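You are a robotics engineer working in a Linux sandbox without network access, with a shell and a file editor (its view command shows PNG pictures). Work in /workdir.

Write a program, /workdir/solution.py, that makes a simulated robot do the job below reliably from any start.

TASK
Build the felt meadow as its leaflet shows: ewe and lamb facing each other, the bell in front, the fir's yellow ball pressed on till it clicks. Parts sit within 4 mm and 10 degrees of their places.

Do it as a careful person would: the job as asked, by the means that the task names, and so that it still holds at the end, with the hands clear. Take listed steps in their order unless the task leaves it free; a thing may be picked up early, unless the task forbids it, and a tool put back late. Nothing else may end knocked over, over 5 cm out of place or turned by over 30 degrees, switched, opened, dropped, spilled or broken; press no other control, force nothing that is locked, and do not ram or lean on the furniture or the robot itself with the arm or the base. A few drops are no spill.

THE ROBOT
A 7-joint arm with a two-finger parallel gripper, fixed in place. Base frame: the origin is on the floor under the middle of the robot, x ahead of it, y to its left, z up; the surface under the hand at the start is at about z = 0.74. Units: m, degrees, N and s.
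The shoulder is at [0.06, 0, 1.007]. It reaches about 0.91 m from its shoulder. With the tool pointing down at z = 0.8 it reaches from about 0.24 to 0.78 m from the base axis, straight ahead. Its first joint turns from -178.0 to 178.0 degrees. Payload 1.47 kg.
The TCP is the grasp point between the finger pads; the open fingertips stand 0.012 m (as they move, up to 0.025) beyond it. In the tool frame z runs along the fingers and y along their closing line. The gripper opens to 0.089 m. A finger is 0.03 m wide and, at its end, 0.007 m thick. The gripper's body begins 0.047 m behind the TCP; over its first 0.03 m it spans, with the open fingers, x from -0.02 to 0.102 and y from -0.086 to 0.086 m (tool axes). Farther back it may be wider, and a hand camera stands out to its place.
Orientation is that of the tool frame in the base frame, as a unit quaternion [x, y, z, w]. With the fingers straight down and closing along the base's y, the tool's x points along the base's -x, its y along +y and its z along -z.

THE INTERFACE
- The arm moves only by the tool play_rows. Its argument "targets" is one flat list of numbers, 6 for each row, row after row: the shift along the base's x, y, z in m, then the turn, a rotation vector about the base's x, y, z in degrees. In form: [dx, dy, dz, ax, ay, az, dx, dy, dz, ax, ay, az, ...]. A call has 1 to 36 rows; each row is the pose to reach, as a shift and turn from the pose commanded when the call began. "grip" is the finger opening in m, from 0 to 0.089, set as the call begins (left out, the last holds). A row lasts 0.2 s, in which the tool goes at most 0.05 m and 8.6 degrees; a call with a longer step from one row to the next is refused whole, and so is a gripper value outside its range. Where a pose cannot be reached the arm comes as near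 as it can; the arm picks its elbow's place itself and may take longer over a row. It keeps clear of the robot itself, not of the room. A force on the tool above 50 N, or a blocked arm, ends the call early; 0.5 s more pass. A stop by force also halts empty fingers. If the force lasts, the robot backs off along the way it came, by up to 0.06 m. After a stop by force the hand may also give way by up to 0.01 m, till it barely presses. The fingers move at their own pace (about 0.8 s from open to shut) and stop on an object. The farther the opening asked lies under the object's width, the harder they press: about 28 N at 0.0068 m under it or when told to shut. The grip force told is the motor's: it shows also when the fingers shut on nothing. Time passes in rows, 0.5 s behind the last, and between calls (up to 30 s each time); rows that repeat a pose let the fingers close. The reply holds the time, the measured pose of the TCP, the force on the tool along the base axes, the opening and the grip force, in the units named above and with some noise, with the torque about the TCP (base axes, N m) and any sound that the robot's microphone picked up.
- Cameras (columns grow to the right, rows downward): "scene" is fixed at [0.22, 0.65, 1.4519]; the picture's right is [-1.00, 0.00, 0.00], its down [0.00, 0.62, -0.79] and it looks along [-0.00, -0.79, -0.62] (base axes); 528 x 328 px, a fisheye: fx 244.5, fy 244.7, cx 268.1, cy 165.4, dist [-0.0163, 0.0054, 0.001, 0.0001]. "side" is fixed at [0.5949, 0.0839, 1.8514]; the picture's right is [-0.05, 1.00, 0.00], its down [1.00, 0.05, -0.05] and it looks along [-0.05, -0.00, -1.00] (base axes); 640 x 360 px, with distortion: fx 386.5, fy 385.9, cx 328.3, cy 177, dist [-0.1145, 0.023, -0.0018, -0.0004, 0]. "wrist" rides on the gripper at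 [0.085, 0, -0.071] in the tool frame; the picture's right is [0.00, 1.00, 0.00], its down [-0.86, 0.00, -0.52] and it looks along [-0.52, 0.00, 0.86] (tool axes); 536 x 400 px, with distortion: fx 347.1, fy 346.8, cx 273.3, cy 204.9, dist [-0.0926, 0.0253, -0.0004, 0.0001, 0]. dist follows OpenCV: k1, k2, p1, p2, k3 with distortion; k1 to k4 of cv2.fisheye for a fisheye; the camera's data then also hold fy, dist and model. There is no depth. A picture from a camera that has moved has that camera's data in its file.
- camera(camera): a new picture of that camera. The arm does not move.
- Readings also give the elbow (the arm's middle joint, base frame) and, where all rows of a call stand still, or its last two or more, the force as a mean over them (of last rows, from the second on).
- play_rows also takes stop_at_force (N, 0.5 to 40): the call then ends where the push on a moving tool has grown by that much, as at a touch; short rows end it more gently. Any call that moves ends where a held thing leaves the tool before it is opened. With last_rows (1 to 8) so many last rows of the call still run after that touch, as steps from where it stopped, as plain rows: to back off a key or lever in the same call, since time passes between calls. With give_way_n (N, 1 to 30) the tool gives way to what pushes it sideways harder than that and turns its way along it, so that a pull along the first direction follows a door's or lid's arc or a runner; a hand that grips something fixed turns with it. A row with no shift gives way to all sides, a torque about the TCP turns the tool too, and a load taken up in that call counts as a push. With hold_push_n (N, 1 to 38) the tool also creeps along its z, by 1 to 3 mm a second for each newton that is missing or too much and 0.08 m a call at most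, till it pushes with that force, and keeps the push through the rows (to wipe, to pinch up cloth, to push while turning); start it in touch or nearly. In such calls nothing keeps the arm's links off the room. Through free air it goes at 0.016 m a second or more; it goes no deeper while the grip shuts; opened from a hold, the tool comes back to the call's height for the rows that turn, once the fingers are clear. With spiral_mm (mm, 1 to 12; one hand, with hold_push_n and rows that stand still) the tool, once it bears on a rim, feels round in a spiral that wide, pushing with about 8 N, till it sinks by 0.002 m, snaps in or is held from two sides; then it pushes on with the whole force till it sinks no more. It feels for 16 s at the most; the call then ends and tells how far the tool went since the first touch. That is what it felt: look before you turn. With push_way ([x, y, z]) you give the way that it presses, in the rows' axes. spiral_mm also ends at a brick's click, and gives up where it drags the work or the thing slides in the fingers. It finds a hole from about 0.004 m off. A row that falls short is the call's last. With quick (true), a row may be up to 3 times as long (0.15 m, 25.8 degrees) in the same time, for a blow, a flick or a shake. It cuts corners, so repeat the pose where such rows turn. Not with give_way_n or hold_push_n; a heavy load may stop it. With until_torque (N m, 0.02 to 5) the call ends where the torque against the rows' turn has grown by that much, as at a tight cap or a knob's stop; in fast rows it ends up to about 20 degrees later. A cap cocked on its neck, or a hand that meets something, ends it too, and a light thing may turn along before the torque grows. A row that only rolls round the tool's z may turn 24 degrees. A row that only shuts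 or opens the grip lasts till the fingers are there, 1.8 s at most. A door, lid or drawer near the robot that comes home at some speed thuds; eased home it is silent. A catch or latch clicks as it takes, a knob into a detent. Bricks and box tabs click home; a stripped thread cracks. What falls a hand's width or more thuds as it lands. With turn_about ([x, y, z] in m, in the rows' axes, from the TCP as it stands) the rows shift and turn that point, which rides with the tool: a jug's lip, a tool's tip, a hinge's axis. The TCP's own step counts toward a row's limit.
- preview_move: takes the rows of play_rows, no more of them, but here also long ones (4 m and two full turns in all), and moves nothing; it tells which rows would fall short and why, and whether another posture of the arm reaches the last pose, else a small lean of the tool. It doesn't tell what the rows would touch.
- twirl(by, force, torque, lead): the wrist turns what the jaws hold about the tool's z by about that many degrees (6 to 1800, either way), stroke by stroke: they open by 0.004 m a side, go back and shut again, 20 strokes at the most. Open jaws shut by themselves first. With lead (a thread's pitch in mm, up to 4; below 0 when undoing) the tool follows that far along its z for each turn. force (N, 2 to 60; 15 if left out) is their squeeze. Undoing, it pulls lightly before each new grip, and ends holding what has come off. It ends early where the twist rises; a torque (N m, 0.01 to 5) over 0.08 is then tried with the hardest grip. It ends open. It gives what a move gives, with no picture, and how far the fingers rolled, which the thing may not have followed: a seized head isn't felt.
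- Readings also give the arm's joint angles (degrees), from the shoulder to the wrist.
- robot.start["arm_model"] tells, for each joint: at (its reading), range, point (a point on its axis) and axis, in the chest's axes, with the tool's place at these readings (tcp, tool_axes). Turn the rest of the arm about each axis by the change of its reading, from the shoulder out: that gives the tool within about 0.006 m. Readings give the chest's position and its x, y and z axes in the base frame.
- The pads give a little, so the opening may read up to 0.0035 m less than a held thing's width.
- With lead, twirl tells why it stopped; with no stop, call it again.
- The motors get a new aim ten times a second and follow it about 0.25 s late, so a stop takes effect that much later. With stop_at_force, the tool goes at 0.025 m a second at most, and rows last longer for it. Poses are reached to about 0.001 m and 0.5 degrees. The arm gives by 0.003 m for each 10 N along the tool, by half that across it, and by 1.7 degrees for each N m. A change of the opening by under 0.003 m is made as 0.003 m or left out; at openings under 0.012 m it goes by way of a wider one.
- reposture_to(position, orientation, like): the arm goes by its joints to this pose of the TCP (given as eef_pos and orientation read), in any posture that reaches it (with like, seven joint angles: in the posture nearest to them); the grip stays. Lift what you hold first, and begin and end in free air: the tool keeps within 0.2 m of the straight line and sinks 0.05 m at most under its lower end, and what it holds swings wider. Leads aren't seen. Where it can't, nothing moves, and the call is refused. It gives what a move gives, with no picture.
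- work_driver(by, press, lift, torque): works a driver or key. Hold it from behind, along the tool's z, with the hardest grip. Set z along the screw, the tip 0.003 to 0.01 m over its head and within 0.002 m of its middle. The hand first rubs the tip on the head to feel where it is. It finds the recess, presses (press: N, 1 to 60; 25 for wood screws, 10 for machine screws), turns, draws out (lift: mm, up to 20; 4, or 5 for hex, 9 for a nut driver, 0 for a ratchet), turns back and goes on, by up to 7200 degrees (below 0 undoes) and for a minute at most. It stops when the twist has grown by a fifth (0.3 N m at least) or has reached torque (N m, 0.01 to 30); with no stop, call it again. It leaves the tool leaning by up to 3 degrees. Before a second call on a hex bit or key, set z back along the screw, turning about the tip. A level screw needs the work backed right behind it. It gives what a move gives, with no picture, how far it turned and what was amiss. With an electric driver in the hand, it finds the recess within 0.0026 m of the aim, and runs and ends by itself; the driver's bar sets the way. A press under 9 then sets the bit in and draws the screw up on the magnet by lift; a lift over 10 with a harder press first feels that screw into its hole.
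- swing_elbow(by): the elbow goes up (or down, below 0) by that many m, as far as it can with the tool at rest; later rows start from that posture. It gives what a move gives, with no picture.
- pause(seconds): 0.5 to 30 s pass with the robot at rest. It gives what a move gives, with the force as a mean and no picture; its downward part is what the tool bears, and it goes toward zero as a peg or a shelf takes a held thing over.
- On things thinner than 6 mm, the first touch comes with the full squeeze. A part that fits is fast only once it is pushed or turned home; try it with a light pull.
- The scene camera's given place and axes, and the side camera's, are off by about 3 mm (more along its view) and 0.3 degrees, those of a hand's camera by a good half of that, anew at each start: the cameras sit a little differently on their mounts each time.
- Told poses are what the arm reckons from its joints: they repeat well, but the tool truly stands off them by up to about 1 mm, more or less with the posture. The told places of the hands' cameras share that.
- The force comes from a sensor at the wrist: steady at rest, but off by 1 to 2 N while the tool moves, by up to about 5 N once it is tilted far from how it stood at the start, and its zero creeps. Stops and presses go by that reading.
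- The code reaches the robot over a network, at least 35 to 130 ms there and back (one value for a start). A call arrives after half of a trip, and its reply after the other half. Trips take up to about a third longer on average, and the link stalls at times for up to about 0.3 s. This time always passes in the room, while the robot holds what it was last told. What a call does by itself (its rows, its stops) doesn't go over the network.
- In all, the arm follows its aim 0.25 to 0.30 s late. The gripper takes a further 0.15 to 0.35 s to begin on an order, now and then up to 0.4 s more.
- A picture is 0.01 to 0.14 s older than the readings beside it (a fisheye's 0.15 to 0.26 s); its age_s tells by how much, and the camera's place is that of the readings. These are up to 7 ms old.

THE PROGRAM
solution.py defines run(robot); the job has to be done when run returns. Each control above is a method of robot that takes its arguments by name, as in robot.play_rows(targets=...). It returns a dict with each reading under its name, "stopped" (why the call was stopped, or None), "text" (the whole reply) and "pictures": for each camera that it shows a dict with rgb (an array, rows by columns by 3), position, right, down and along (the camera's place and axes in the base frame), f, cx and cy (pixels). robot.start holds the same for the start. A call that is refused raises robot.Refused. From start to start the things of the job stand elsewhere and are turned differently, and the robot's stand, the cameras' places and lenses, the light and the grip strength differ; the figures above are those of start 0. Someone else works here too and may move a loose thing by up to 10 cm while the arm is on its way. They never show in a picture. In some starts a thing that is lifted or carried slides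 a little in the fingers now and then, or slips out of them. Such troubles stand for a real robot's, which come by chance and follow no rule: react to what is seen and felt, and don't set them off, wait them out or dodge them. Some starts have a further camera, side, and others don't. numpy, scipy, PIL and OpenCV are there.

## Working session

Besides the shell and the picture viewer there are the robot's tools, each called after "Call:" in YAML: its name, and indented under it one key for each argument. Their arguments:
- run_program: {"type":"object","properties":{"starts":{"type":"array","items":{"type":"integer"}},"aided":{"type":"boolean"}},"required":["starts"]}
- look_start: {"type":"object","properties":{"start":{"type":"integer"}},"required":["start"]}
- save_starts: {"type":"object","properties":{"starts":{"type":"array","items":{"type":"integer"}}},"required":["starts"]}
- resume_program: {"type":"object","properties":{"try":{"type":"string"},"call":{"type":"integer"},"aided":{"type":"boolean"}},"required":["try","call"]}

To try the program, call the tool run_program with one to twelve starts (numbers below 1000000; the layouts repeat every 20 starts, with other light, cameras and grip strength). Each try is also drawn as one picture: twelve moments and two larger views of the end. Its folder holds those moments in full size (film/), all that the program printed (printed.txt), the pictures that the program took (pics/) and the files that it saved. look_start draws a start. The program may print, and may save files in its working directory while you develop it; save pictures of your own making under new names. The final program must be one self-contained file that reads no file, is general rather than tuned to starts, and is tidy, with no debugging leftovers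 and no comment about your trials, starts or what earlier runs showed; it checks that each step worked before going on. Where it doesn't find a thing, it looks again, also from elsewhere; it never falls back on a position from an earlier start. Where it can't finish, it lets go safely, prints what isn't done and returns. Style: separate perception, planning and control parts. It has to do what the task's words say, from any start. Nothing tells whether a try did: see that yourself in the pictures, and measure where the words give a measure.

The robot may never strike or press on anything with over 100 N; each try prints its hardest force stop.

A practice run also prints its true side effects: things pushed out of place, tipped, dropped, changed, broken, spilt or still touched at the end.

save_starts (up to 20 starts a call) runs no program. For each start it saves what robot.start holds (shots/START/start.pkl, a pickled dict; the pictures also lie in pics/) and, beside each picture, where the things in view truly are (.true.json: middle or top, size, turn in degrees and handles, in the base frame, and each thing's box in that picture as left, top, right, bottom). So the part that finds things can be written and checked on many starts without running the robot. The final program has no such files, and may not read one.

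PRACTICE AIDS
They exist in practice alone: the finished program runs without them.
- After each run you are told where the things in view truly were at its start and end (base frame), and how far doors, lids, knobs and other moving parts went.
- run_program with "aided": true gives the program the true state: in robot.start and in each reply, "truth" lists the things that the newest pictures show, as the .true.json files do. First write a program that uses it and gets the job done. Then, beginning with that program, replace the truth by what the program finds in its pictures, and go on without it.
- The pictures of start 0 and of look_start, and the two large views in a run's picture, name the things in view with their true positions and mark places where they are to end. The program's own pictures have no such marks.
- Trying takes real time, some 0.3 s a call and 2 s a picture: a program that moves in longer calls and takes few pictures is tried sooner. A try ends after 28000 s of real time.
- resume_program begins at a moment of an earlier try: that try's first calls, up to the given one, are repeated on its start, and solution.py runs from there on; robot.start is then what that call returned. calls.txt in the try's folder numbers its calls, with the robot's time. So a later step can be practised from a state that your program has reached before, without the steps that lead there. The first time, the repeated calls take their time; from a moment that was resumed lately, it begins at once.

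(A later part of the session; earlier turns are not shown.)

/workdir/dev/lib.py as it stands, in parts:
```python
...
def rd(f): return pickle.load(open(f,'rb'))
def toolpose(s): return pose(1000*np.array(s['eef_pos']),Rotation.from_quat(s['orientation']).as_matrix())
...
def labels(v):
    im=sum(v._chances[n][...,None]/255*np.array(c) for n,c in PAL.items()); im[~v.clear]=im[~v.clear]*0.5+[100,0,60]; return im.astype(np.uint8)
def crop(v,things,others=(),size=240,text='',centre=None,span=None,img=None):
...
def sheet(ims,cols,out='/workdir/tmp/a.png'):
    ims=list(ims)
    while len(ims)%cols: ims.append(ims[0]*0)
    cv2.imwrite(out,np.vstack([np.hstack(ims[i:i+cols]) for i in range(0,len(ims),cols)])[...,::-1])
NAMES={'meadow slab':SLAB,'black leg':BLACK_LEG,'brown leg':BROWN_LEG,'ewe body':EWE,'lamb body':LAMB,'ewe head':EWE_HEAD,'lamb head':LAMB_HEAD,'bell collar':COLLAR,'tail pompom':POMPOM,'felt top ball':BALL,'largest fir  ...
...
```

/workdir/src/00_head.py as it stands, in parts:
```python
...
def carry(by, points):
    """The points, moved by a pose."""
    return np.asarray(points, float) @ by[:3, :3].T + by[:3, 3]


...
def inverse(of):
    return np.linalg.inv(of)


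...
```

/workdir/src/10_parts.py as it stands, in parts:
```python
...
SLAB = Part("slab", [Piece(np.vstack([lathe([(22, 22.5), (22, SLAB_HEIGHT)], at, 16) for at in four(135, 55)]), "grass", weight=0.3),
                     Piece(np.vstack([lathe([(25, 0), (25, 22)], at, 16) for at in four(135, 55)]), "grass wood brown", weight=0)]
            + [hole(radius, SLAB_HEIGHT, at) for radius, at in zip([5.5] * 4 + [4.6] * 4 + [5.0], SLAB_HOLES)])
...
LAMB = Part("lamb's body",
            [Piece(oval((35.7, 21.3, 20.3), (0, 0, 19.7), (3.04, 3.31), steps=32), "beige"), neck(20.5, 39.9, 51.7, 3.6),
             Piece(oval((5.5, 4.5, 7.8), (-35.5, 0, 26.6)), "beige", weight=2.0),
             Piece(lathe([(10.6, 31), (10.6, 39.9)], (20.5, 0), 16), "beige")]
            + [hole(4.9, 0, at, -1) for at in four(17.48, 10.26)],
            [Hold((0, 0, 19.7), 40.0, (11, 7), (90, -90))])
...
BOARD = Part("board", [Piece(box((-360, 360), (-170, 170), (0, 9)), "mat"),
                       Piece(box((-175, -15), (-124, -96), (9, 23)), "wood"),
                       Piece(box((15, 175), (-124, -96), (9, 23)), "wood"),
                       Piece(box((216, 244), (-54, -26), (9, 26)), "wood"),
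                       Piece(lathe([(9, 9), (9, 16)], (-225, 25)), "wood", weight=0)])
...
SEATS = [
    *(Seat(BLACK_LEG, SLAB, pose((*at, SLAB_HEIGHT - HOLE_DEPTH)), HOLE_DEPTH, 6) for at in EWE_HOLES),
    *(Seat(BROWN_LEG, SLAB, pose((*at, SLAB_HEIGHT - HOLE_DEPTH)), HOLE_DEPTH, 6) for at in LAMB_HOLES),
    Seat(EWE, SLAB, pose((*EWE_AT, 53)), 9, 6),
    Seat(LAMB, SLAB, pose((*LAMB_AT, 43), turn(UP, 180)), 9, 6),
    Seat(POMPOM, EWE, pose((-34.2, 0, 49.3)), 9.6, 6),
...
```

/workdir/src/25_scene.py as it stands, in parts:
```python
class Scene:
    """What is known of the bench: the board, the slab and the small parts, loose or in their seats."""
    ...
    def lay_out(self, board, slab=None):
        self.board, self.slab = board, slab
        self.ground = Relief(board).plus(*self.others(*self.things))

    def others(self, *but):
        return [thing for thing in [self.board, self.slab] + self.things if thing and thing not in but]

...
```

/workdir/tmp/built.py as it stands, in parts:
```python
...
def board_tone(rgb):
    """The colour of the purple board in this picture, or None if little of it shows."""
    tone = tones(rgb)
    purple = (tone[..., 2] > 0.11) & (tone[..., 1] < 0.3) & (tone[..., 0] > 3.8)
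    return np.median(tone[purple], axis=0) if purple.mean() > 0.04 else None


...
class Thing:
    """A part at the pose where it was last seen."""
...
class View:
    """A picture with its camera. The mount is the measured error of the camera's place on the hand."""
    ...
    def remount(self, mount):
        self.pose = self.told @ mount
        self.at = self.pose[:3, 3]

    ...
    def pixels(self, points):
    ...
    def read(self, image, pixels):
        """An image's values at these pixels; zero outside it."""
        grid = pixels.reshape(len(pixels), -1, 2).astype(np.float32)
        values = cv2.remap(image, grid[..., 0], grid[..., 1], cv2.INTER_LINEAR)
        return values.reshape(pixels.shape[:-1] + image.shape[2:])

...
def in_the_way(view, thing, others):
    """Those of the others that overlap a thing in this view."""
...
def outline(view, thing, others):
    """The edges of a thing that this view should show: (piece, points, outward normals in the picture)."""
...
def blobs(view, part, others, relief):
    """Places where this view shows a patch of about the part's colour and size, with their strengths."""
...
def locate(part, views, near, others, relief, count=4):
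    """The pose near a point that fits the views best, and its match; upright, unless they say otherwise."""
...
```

Call:
run_program:
  starts: [9,3]
  aided: true

```text
start 9: the program ran to its end; ended at 566 s after 376 calls; force stops 0; side effects: none; picture: runs/019_start9/film.png
truly, at the start (base frame, m): meadow slab middle [0.429, -0.088, 0.761], turned 89.0 degrees; black leg middle [0.32, 0.081, 0.779], turned -90.0 degrees; black leg middle [0.32, 0.037, 0.779], turned -90.0 degrees; black leg middle [0.32, -0.007, 0.779], turned -90.0 degrees; black leg middle [0.32, -0.051, 0.779], turned -90.0 degrees; ewe body middle [0.543, 0.236, 0.785], turned -103.0 degrees; ewe head middle [0.453, 0.216, 0.763], turned -102.0 degrees; bell collar middle [0.456, 0.14, 0.76], turned -80.0 degrees; tail pompom middle [0.56, 0.101, 0.757], turned -142.0 degrees; brown leg middle [0.32, -0.109, 0.774], turned -90.0 degrees; brown leg middle [0.32, -0.153, 0.774], turned -90.0 degrees; brown leg middle [0.32, -0.197, 0.774], turned -90.0 degrees; lamb body middle [0.276, -0.363, 0.775], turned -48.0 degrees; lamb head middle [0.371, 0.274, 0.761], turned 118.0 degrees; fir trunk middle [0.39, -0.31, 0.816], turned -90.0 degrees; largest fir tier middle [0.465, -0.39, 0.759], turned -90.0 degrees
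truly, at the end (base frame, m): meadow slab middle [0.429, -0.088, 0.761], turned 89.0 degrees; black leg middle [0.422, -0.155, 0.785], turned -106.0 degrees; black leg middle [0.394, -0.154, 0.785], turned -106.0 degrees; ewe body middle [0.407, -0.178, 0.838], turned 88.0 degrees; ewe head middle [0.453, 0.216, 0.763], turned -102.0 degrees; bell collar middle [0.456, 0.14, 0.76], turned -80.0 degrees; tail pompom middle [0.56, 0.101, 0.757], turned -142.0 degrees; brown leg middle [0.459, -0.076, 0.777], turned -94.0 degrees; brown leg middle [0.44, -0.105, 0.778], turned -100.0 degrees; brown leg middle [0.47, 0.0, 0.778], turned -99.0 degrees; brown leg middle [0.444, -0.029, 0.778], turned 59.0 degrees; lamb body middle [0.475, -0.049, 0.805], turned -93.0 degrees; lamb head middle [0.371, 0.274, 0.761], turned 118.0 degrees; fir trunk middle [0.39, -0.31, 0.816], turned -90.0 degrees; largest fir tier middle [0.465, -0.39, 0.759], turned -90.0 degrees; large fir tier middle [0.547, -0.315, 0.759], turned -117.0 degrees
Trouble with the lamb's body: the lamb's body is not where it was
Trouble with the lamb's body: the lamb's body does not sit in its place
Trouble with the lamb's body: the lamb's body is not where it was
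Trouble with the lamb's body: the lamb's body does not sit in its place
Trouble with the lamb's body: the lamb's body does not sit in its place
Trouble with the lamb's body: the lamb's body does not sit in its place
Not done: lamb's body, tail pompom, collar, ewe's head, lamb's head, trunk, largest tier, large tier, small tier, smallest tier, yellow ball
[566s c376] END cpu 56

start 3: the program ran to its end; ended at 661 s after 437 calls; force stops 0; side effects: none; picture: runs/019_start3/film.png
truly, at the start (base frame, m): meadow slab middle [0.456, 0.318, 0.761], turned 140.0 degrees; black leg middle [0.204, 0.319, 0.779], turned -45.0 degrees; black leg middle [0.235, 0.288, 0.779], turned -45.0 degrees; black leg middle [0.266, 0.257, 0.779], turned -45.0 degrees; black leg middle [0.298, 0.226, 0.779], turned -45.0 degrees; ewe body middle [0.257, 0.604, 0.785], turned 141.0 degrees; ewe head middle [0.12, 0.538, 0.759], turned -104.0 degrees; bell collar middle [0.258, 0.457, 0.76], turned -35.0 degrees; tail pompom middle [0.208, 0.45, 0.757], turned 158.0 degrees; brown leg middle [0.339, 0.185, 0.774], turned -45.0 degrees; brown leg middle [0.37, 0.154, 0.774], turned -45.0 degrees; brown leg middle [0.401, 0.122, 0.774], turned -45.0 degrees; brown leg middle [0.432, 0.091, 0.774], turned -45.0 degrees; lamb body middle [0.53, -0.041, 0.775], turned 160.0 degrees; lamb head middle [0.081, 0.45, 0.761], turned -42.0 degrees; fir trunk middle [0.53, 0.092, 0.816], turned -45.0 degrees
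truly, at the end (base frame, m): meadow slab middle [0.456, 0.318, 0.761], turned 140.0 degrees; black leg middle [0.539, 0.24, 0.785], turned -86.0 degrees; black leg middle [0.521, 0.219, 0.785], turned -83.0 degrees; black leg middle [0.504, 0.27, 0.785], turned -70.0 degrees; black leg middle [0.486, 0.249, 0.785], turned -56.0 degrees; ewe body middle [0.512, 0.245, 0.838], turned 140.0 degrees; ewe head middle [0.119, 0.537, 0.759], turned -105.0 degrees; bell collar middle [0.258, 0.457, 0.76], turned -35.0 degrees; tail pompom middle [0.208, 0.45, 0.757], turned 158.0 degrees; brown leg middle [0.473, 0.351, 0.778], turned -24.0 degrees; brown leg middle [0.462, 0.353, 0.78], turned -29.0 degrees; brown leg middle [0.441, 0.377, 0.777], turned -44.0 degrees; brown leg middle [0.271, 0.423, 0.754], turned 141.0 degrees; lamb body middle [0.455, 0.382, 0.81], turned -42.0 degrees; lamb head middle [0.081, 0.45, 0.761], turned -42.0 degrees; fir trunk middle [0.53, 0.092, 0.816], turned -45.0 degrees
Trouble with the lamb's body: the lamb's body does not sit in its place
Trouble with the lamb's body: the lamb's body does not sit in its place
Trouble with the lamb's body: the lamb's body does not sit in its place
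Trouble with the lamb's body: the lamb's body does not sit in its place
Trouble with the lamb's body: the lamb's body does not sit in its place
Not done: lamb's body, tail pompom, collar, ewe's head, lamb's head, trunk, largest tier, large tier, small tier, smallest tier, yellow ball
[661s c437] END cpu 64
```

```bash
cd /workdir; cut -c1-170 runs/019_start9/log.txt | head -90
```

```text
[32s c23] stock ewe's b [-316  113] t0; largest [310  35] t0; large t [234 117] t0; ewe's h [-296   23] t0; lamb's  [-354  -58] t0; small t [345 113] t0; smalles [228  35
[44s c25]   v12 update black leg True d[ 0.5  0.5 -0.1] tilt1 m0.87/0.92/0.99
[52s c31] TAKE black leg h0 at[ 0.   0.  13.8] ang[-27.4  16.1   0. ] w10.8 gf28.0
[55s c33]   v13 held d[0.6 0.  0.5] r[ 0.1  1.2 -0. ] m0.92/0.70/0.92
[55s c33]   v13 base d[ 1.4  0.  -0. ] r[0.  0.  0.1] m0.59/0.94/0.92
[62s c37]   insert True short0.0 touches(above end)[12.0] ang[-27.3  16.3   0.6] F[-0.4 -0.2  0.5]
[65s c41]   v14 seated black leg [ 0.4 -2.2  0.4] m0.81/0.78/0.93
[68s c43]   v15 update black leg True d[ 0.9  0.5 -0.1] tilt2 m0.88/0.89/0.98
[76s c49] TAKE black leg h0 at[ 4.   0.  13.8] ang[-6.9 16.6 -0. ] w10.8 gf28.3
[79s c51]   v16 held d[ 0.  -0.5 -0.2] r[ 0.   0.2 -0. ] m0.86/0.67/0.93
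[79s c51]   v16 base d[ 1.1 -0.2 -0.1] r[-0.   0.   0.1] m0.57/0.97/0.88
[86s c55]   insert True short0.0 touches(above end)[12.7] ang[ 0.  15.3  0.4] F[-0.5  0.   2. ]
[90s c59]   v17 seated black leg [ 0.6 -2.7  0.7] m0.84/0.75/0.97
[92s c61]   v18 update black leg True d[ 1.  -0.  -0.1] tilt1 m0.88/0.80/0.97
[100s c67] TAKE black leg h0 at[ 0.   0.  13.8] ang[-1.6 16.4  0.1] w10.8 gf27.2
[102s c69]   v19 held d[ 0.1 -0.1 -0. ] r[ 0.1  0.3 -0. ] m0.92/0.66/0.95
[102s c69]   v19 base d[ 0.9 -0.6 -0.3] r[-0.  0.  0.] m0.67/0.96/0.87
[109s c72]   insert True short0.0 touches(above end)[0.6] ang[-7.2 15.4  0.1] F[-0.4 -0.2  0.7]
[112s c76]   v20 seated black leg [ 0.6 -2.5  0.7] m0.83/0.75/0.92
[114s c78]   v21 update black leg True d[ 1.   0.1 -0.1] tilt2 m0.87/0.83/0.98
[123s c84] TAKE black leg h0 at[ 0.   0.  13.8] ang[-10.9  16.6   0.2] w10.8 gf27.5
[125s c86]   v22 held d[ 0.1 -0.2 -0. ] r[0.2 0.3 0. ] m0.87/0.61/0.87
[125s c86]   v22 base d[ 0.8 -0.3 -0.2] r[-0.   0.   0.1] m0.46/0.97/0.86
[140s c95]   insert True short0.0 touches(above end)[12.8, 12.7, 13.2, 12.9] ang[-8.5 14.9  0.4] F[ 0.1 -0.2  1. ]
[143s c99]   v23 seated black leg [ 0.5 -1.9  0.4] m0.71/0.65/0.89
[145s c101]   v24 update brown leg True d[ 0.8  0.1 -0.1] tilt1 m0.88/0.85/0.93
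[153s c107] TAKE brown leg h0 at[ 0.   0.  16.8] ang[-7.6 16.5  0.1] w9.2 gf27.7
[155s c109]   v25 held d[ 5.   0.4 15.4] r[ -0.2 -25.6  -0.3] m0.96/0.80/0.78
[155s c109]   v25 base d[ 1.2 -0.  -0.1] r[ 0.  -0.  -0.1] m0.77/0.94/0.87
[162s c113]   insert True short0.0 touches(above end)[] ang[ -8.2 -10.9  -0.4] F[0.1 0.2 0.6]
[166s c117]   v26 seated brown leg [0.6 1.1 0.8] m0.91/0.86/0.75
[168s c119]   v27 update brown leg True d[ 0.8  0.3 -0.1] tilt1 m0.90/0.88/0.96
[177s c126] TAKE brown leg h0 at[ 4.   0.  16.8] ang[-15.4   8.8   0.2] w9.2 gf28.0
[179s c128]   v28 held d[ 3.   0.2 15.7] r[  0.2 -21.7   0.2] m0.96/0.87/0.78
[179s c128]   v28 base d[ 1. -0. -0.] r[ 0.  0. -0.] m0.75/0.95/0.87
[186s c132]   insert True short0.0 touches(above end)[8.0, 7.8] ang[ -9.4 -14.6   0.1] F[-0.6  0.   1.4]
[190s c136]   v29 seated brown leg [2.9 2.  2.6] m0.95/0.85/0.86
[192s c138]   v30 update brown leg True d[ 0.6 -0.2 -0.1] tilt1 m0.90/0.90/0.92
[200s c144] TAKE brown leg h0 at[ 0.   0.  16.8] ang[-7.1  1.2  0.3] w9.2 gf28.1
[203s c146]   v31 held d[ 0.5  0.4 16.2] r[ -0.1 -17.3  -0.4] m0.96/0.75/0.80
[203s c146]   v31 base d[1.2 0.2 0. ] r[-0.  0. -0.] m0.62/0.95/0.82
[209s c149]   insert True short0.0 touches(above end)[] ang[ -3.6 -16.9  -0.5] F[-0.5 -0.1  0.3]
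[212s c153]   v32 seated brown leg [0.7 1.1 1. ] m0.95/0.87/0.73
[215s c155]   v33 update brown leg True d[ 0.2 -0.7 -0. ] tilt1 m0.91/0.95/0.91
[224s c161] TAKE brown leg h0 at[ 8.   0.  16.8] ang[32.8  0.7  0.4] w9.2 gf27.5
[226s c163]   v34 held d[0.4 0.  9.4] r[ -0.1 -10.   -0.1] m0.94/0.80/0.91
[226s c163]   v34 base d[ 0.9 -0.1  0. ] r[-0.   0.  -0.1] m0.57/0.94/0.63
[256s c185]   insert True short0.0 touches(above end)[14.5, 14.4, 14.5, 14.4, 14.6, 14.5, 14.5, 14.5, 14.5, 14.0, 12.9, 5.0] ang[27.3 -9.8 -0.3] F[-0.6  0.1  0.9]
[260s c189]   v35 seated brown leg [0.2 0.9 2.3] m0.93/0.88/0.62
[263s c191]   v36 update ewe's body True d[ 0.6 -0.1  0. ] tilt0 m0.97/0.95/0.93
[266s c193]   v37 update ewe's body True d[-0.6  0.7 -0.1] tilt0 m0.97/0.95/0.66 m0.96/0.96/0.92
[277s c199] TAKE ewe's body h0 at[0.  0.  9.2] ang[-50.9   0.   -0. ] w52.4 gf27.7
[283s c201]   v38 held d[ 1.2 -1.  -0.1] r[-0.1  0.  -1.1] m0.60/0.79/0.83
[283s c201]   v38 base d[ 0.5 -0.4  0. ] r[ 0. -0. -0.] m0.37/0.96/0.86
[292s c207]   insert True short0.0 touches(above end)[] ang[65.2 -0.1  0.1] F[0.  0.  2.3]
[296s c211]   v39 seated ewe's body [ 0.7 -1.2  1. ] m0.96/0.96/0.93
[314s c223]   v45 update lamb's body False 
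Trouble with the lamb's body: the lamb's body is not where it was
[319s c226]   v46 update lamb's body True d[-0.4  0.   0.1] tilt0 m0.96/0.94/0.78
[323s c228]   v47 update lamb's body True d[0.3 0.2 0. ] tilt0 m0.96/0.93/0.70 m0.94/0.96/0.78
[334s c235] TAKE lamb's body h0 at[-4.  -0.  12.8] ang[-11.8  -7.5   0. ] w40.0 gf27.6
[337s c237]   v48 held d[-0.7 -1.3  0.4] r[-0.1 -0.5  0.8] m0.82/0.91/0.57
[337s c237]   v48 base d[ 0.2 -0.5  0. ] r[-0.  0.  0.] m0.38/0.94/0.77
[348s c243]   insert True short0.0 touches(above end)[] ang[82.4 -7.6 -0.2] F[0.2 0.1 0.6]
[351s c247]   v49 seated lamb's body [ 0.3 -2.5  2.4] m0.96/0.64/0.22
Trouble with the lamb's body: the lamb's body does not sit in its place
[362s c254]   v52 update lamb's body False 
Trouble with the lamb's body: the lamb's body is not where it was
[367s c257]   v53 update lamb's body True d[-0.4  0.3 -0.5] tilt12 m0.96/0.94/0.67
[370s c259]   v54 update lamb's body True d[-0.7  0.1 -1. ] tilt17 m0.97/0.96/0.76 m0.96/0.97/0.74
[382s c266] TAKE lamb's body h0 at[ 8.   0.  16.8] ang[-102.6   28.7  -17.1] w40.0 gf28.0
[390s c270] PARKED
[393s c272]   v55 update lamb's body True d[ 1.7 -0.6  0.2] tilt0 m0.97/0.94/0.89
[396s c274]   v56 update lamb's body True d[-0.7  0.6 -0.2] tilt0 m0.97/0.93/0.59 m0.96/0.96/0.86
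[410s c283] TAKE lamb's body h0 at[ 8.   0.  12.8] ang[-61.9   7.5  -0. ] w40.0 gf27.5
[412s c285]   v57 held d[ 0.8  0.7 -0.4] r[-0.1  1.2 -0.3] m0.88/0.95/0.76
[412s c285]   v57 base d[-0.3  0.8  0. ] r[0. 0. 0.] m0.38/0.93/0.64
[420s c289]   insert True short0.0 touches(above end)[] ang[-96.8   8.6   0.1] F[-0.6  0.   0.5]
[423s c293]   v58 seated lamb's body [ 0.6 -0.   0.3] m0.96/0.58/0.14
Trouble with the lamb's body: the lamb's body does not sit in its place
[437s c300]   v61 update lamb's body True d[ 0.4 -0.2 -2.1] tilt10 m0.97/0.96/0.64
[441s c302]   v62 update lamb's body True d[-0.7  0.2  3.7] tilt18 m0.94/0.98/0.76 m0.95/0.96/0.72
[454s c308] TAKE lamb's body h0 at[ 4.  -0.  16.8] ang[92.  21.8 18. ] w40.0 gf27.3
[463s c312] PARKED
[467s c315]   v63 update lamb's body True d[1.2 0.7 0.2] tilt0 m0.97/0.96/0.87
[471s c317]   v64 update lamb's body True d[ 0.2 -1.   0.1] tilt0 m0.97/0.95/0.58 m0.95/0.95/0.82
[481s c323] TAKE lamb's body h0 at[-4.   0.  16.8] ang[57.3 -0.   0. ] w40.0 gf27.8
[483s c325]   v65 held d[-1.2 -1.2  0. ] r[-0.3 -0.2  0.4] m0.83/0.85/0.59
[483s c325]   v65 base d[ 0.2 -0.5  0. ] r[-0.  0.  0.] m0.36/0.90/0.69
[491s c328]   insert True short0.0 touches(above end)[] ang[82.6 -0.2 -0.2] F[-0.3  0.  -0.1]
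```

```bash
cd /workdir; cat >> dev/lib.py <<'E'
PARTS={p.name:p for p in [BOARD,*NAMES.values()]}
def shot(run,n):
    """a traced picture: view with .scene, .held, .truth"""
    r=rd(f'/workdir/runs/{run}/v{n:03d}.pkl'); p=r['picture']; p['rgb']=cv2.imdecode(p['jpg'],1); s=r['state']
    v=View(p,toolpose(s),1000*s['grip_width'],r['tone'] if r['tone'] is not None else board_tone(p['rgb']),r['mount']); v.rgb=p['rgb']; v.tool=toolpose(s); v.r=r
    sc=v.scene=Scene(); T=[Thing(PARTS[n],q) for n,q in r['things']]; sc.tone,sc.mount=r['tone'],r['mount']
    if T:
        sc.things=[t for t in T if t.part not in (BOARD,SLAB)]; sc.lay_out(*[t for t in T if t.part in (BOARD,SLAB)]); sc.seated={SEATS[i]:T[k] for i,k in r['seated'].items()}
    v.held=r['held'] and Thing(PARTS[r['held'][0]],v.tool@r['held'][1]); v.hold=r['held'] and v.held.part.holds[r['held'][2]]
    v.truth=[t for t in r['truth'] if t['name'] in NAMES]
    return v
def full(v,things=None,text=''):
    im=v.rgb.copy(); T=(v.scene.things+([v.held] if v.held else [])) if things is None else things
    for t in T:
        for p,P,n in outline(v,t,in_the_way(v,t,v.scene.others())):
            for x,y in v.pixels(P).round().astype(int):
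                if 0<=x<536 and 0<=y<400: im[y,x]=(0,255,255)
    cv2.putText(im,text,(4,16),0,0.55,(255,255,0),1); return im
E
cat > dev/show.py <<'E'
exec(open('/workdir/dev/lib.py').read())
ns=[int(a) for a in sys.argv[2:]]; sheet([full(shot(sys.argv[1],n),text=f'v{n}') for n in ns],min(3,len(ns)) if len(ns)!=4 else 2)
E
python dev/show.py 019_start9 13 25 26 29 34 35
```

```text
(no output)
```

View /workdir/tmp/a.png

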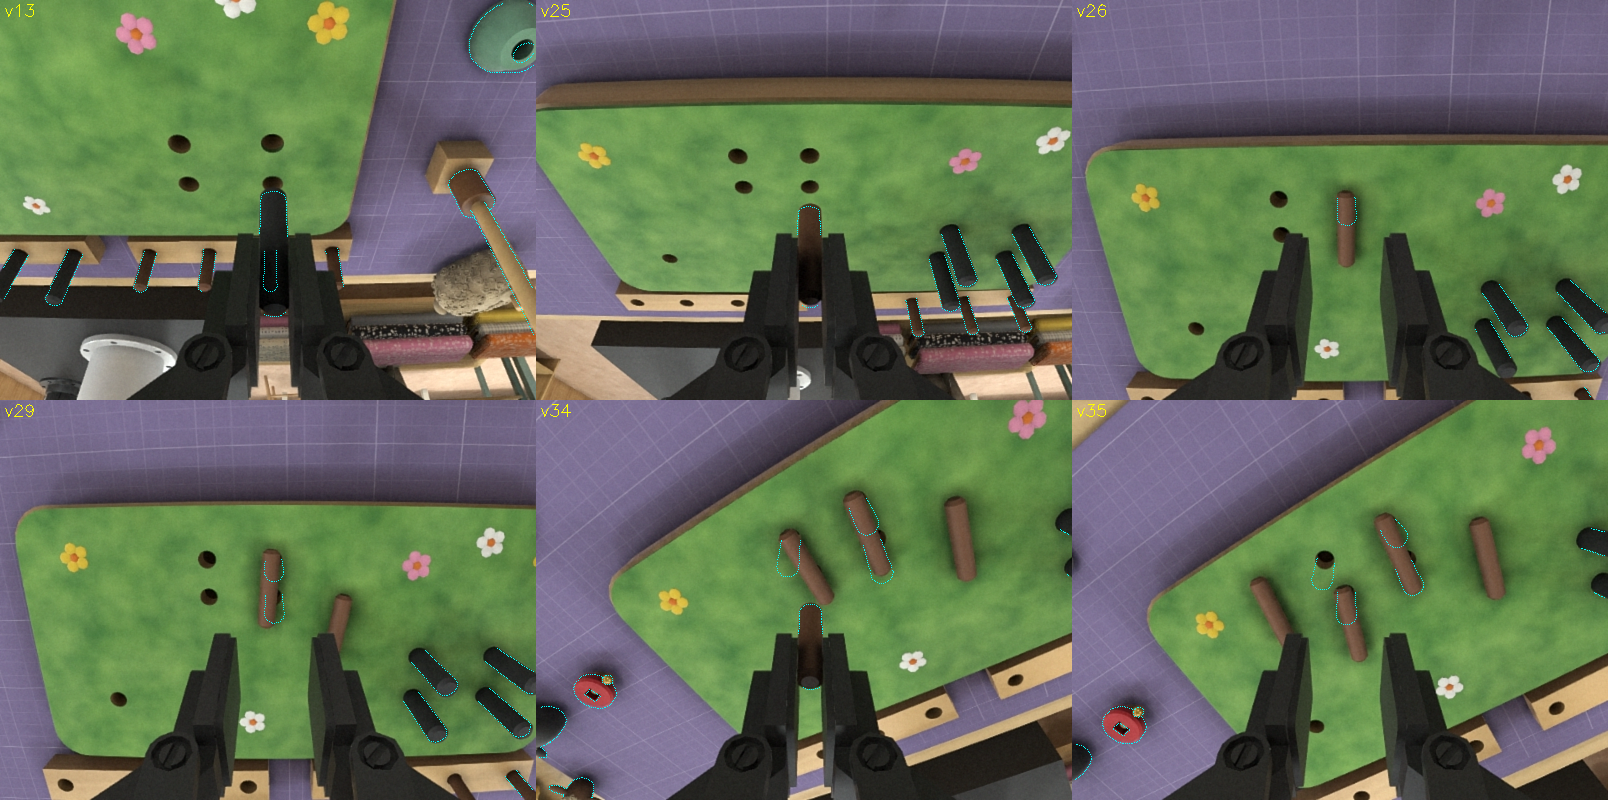

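```bash
cd /workdir; python dev/show.py 019_start9 2 7 8 44 45 46; head -1 runs/019_start9/log.txt;  head -1 runs/019_start3/log.txt; python - <<'E'
exec(open('/workdir/dev/lib.py').read())
v=shot('019_start9',25); print(v.r['truth'][:3], len(v.r['truth']))
E
```

```text
[32s c23] stock ewe's b [-316  113] t0; largest [310  35] t0; large t [234 117] t0; ewe's h [-296   23] t0; lamb's  [-354  -58] t0; small t [345 113] t0; smalles [228  35] t0; yellow  [326 -46] t0; tail po [-181  130] t0 | on stands 10 mount [-0.6  1.3  1.5]
[28s c21] stock ewe's b [-325  130] t0; lamb's  [ 321 -136] t0; largest [311  36] t0; large t [225 121] t0; ewe's h [-376  -14] t49; lamb's  [-341 -104] t6; small t [291 132] t0; smalles [101 -54] t0; yellow  [310 -45] t0; tail po [-251  -14] t0 | on stands 10 mount [ 0.5 -1.6  1.6]
[{'name': 'meadow slab', 'centre': [0.429, -0.088, 0.761], 'size': [0.314, 0.154, 0.024], 'yaw': 89.0, 'tilt': 0, 'foot_top_z': [0.749, 0.773]}, {'name': 'black leg', 'centre': [0.42, -0.201, 0.785], 'size': [0.011, 0.011, 0.052], 'yaw': -136.0, 'tilt': 0, 'foot_top_z': [0.759, 0.811]}, {'name': 'black leg', 'centre': [0.394, -0.201, 0.785], 'size': [0.011, 0.011, 0.052], 'yaw': -136.0, 'tilt': 0, 'foot_top_z': [0.759, 0.811]}] 16
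```

View /workdir/tmp/a.png

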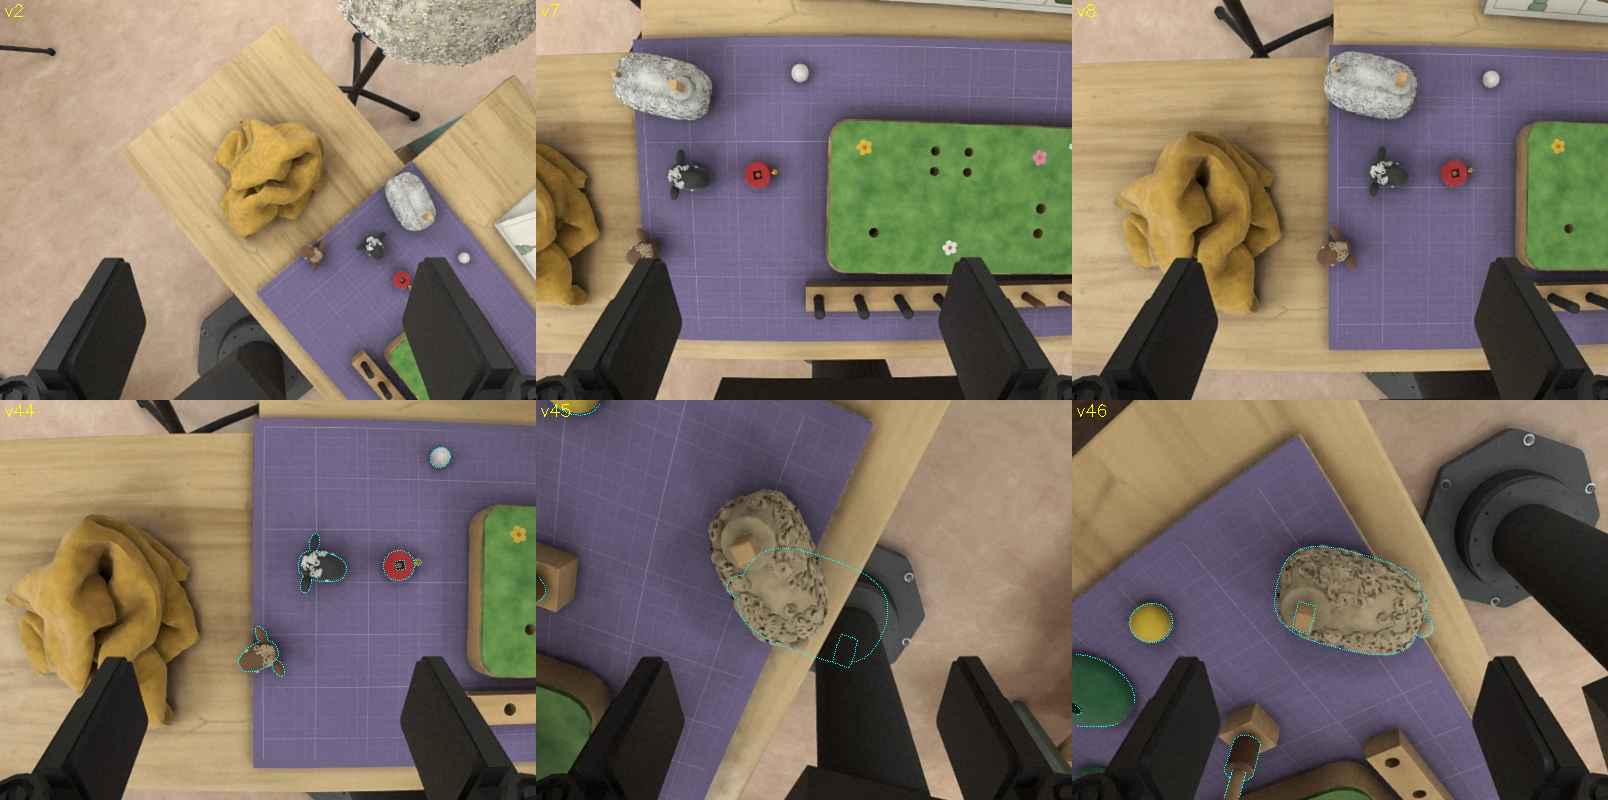

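```bash
cd /workdir; cat > tmp/d1.py <<'E'
exec(open('/workdir/dev/lib.py').read())
run='019_start9'; sc=shot(run,12).scene; V=[shot(run,n) for n in range(4,12)]
for v in V: v.remount(sc.mount)
others=sc.others(); part=LAMB
spots=sorted(((p,s,k) for k,v in enumerate(V) for p,s in blobs(v,part,others,sc.ground)),key=lambda s:-s[1])
for p,s,k in spots[:12]: print(carry(inverse(sc.board.pose),p).round(),round(s,2),k)
ims=[]
t,m=locate(part,V[:2],np.array([276,-363,770.]),others,sc.ground); print(t.middle,t.tilt,m)
for v in V[:2]: ims+=[crop(v,[t],size=300,span=130),crop(v,[t],size=300,span=130,img=labels(v))]
sheet(ims,4)
E
python tmp/d1.py
```

```text
[ 305. -149.   29.] 0.62 2
[-495. -157.   20.] 0.59 3
[-106. -200.   20.] 0.51 6
[ 278. -161.   29.] 0.48 1
[ 106. -214.   20.] 0.45 5
[-153. -191.   20.] 0.45 7
[ 215. -197.   20.] 0.45 7
[ 280. -161.   29.] 0.41 0
[-117. -185.   20.] 0.41 2
[ 116. -200.   20.] 0.4 6
[-326. -181.   20.] 0.4 2
[-292. -191.   20.] 0.39 3
[ 278.1  -365.16  769.19] 0.00014889234711477168 Match(seen=np.float64(0.9604697062519205), fill=np.float64(0.9657051506584686), edge=np.float64(0.7786217213626032))
```

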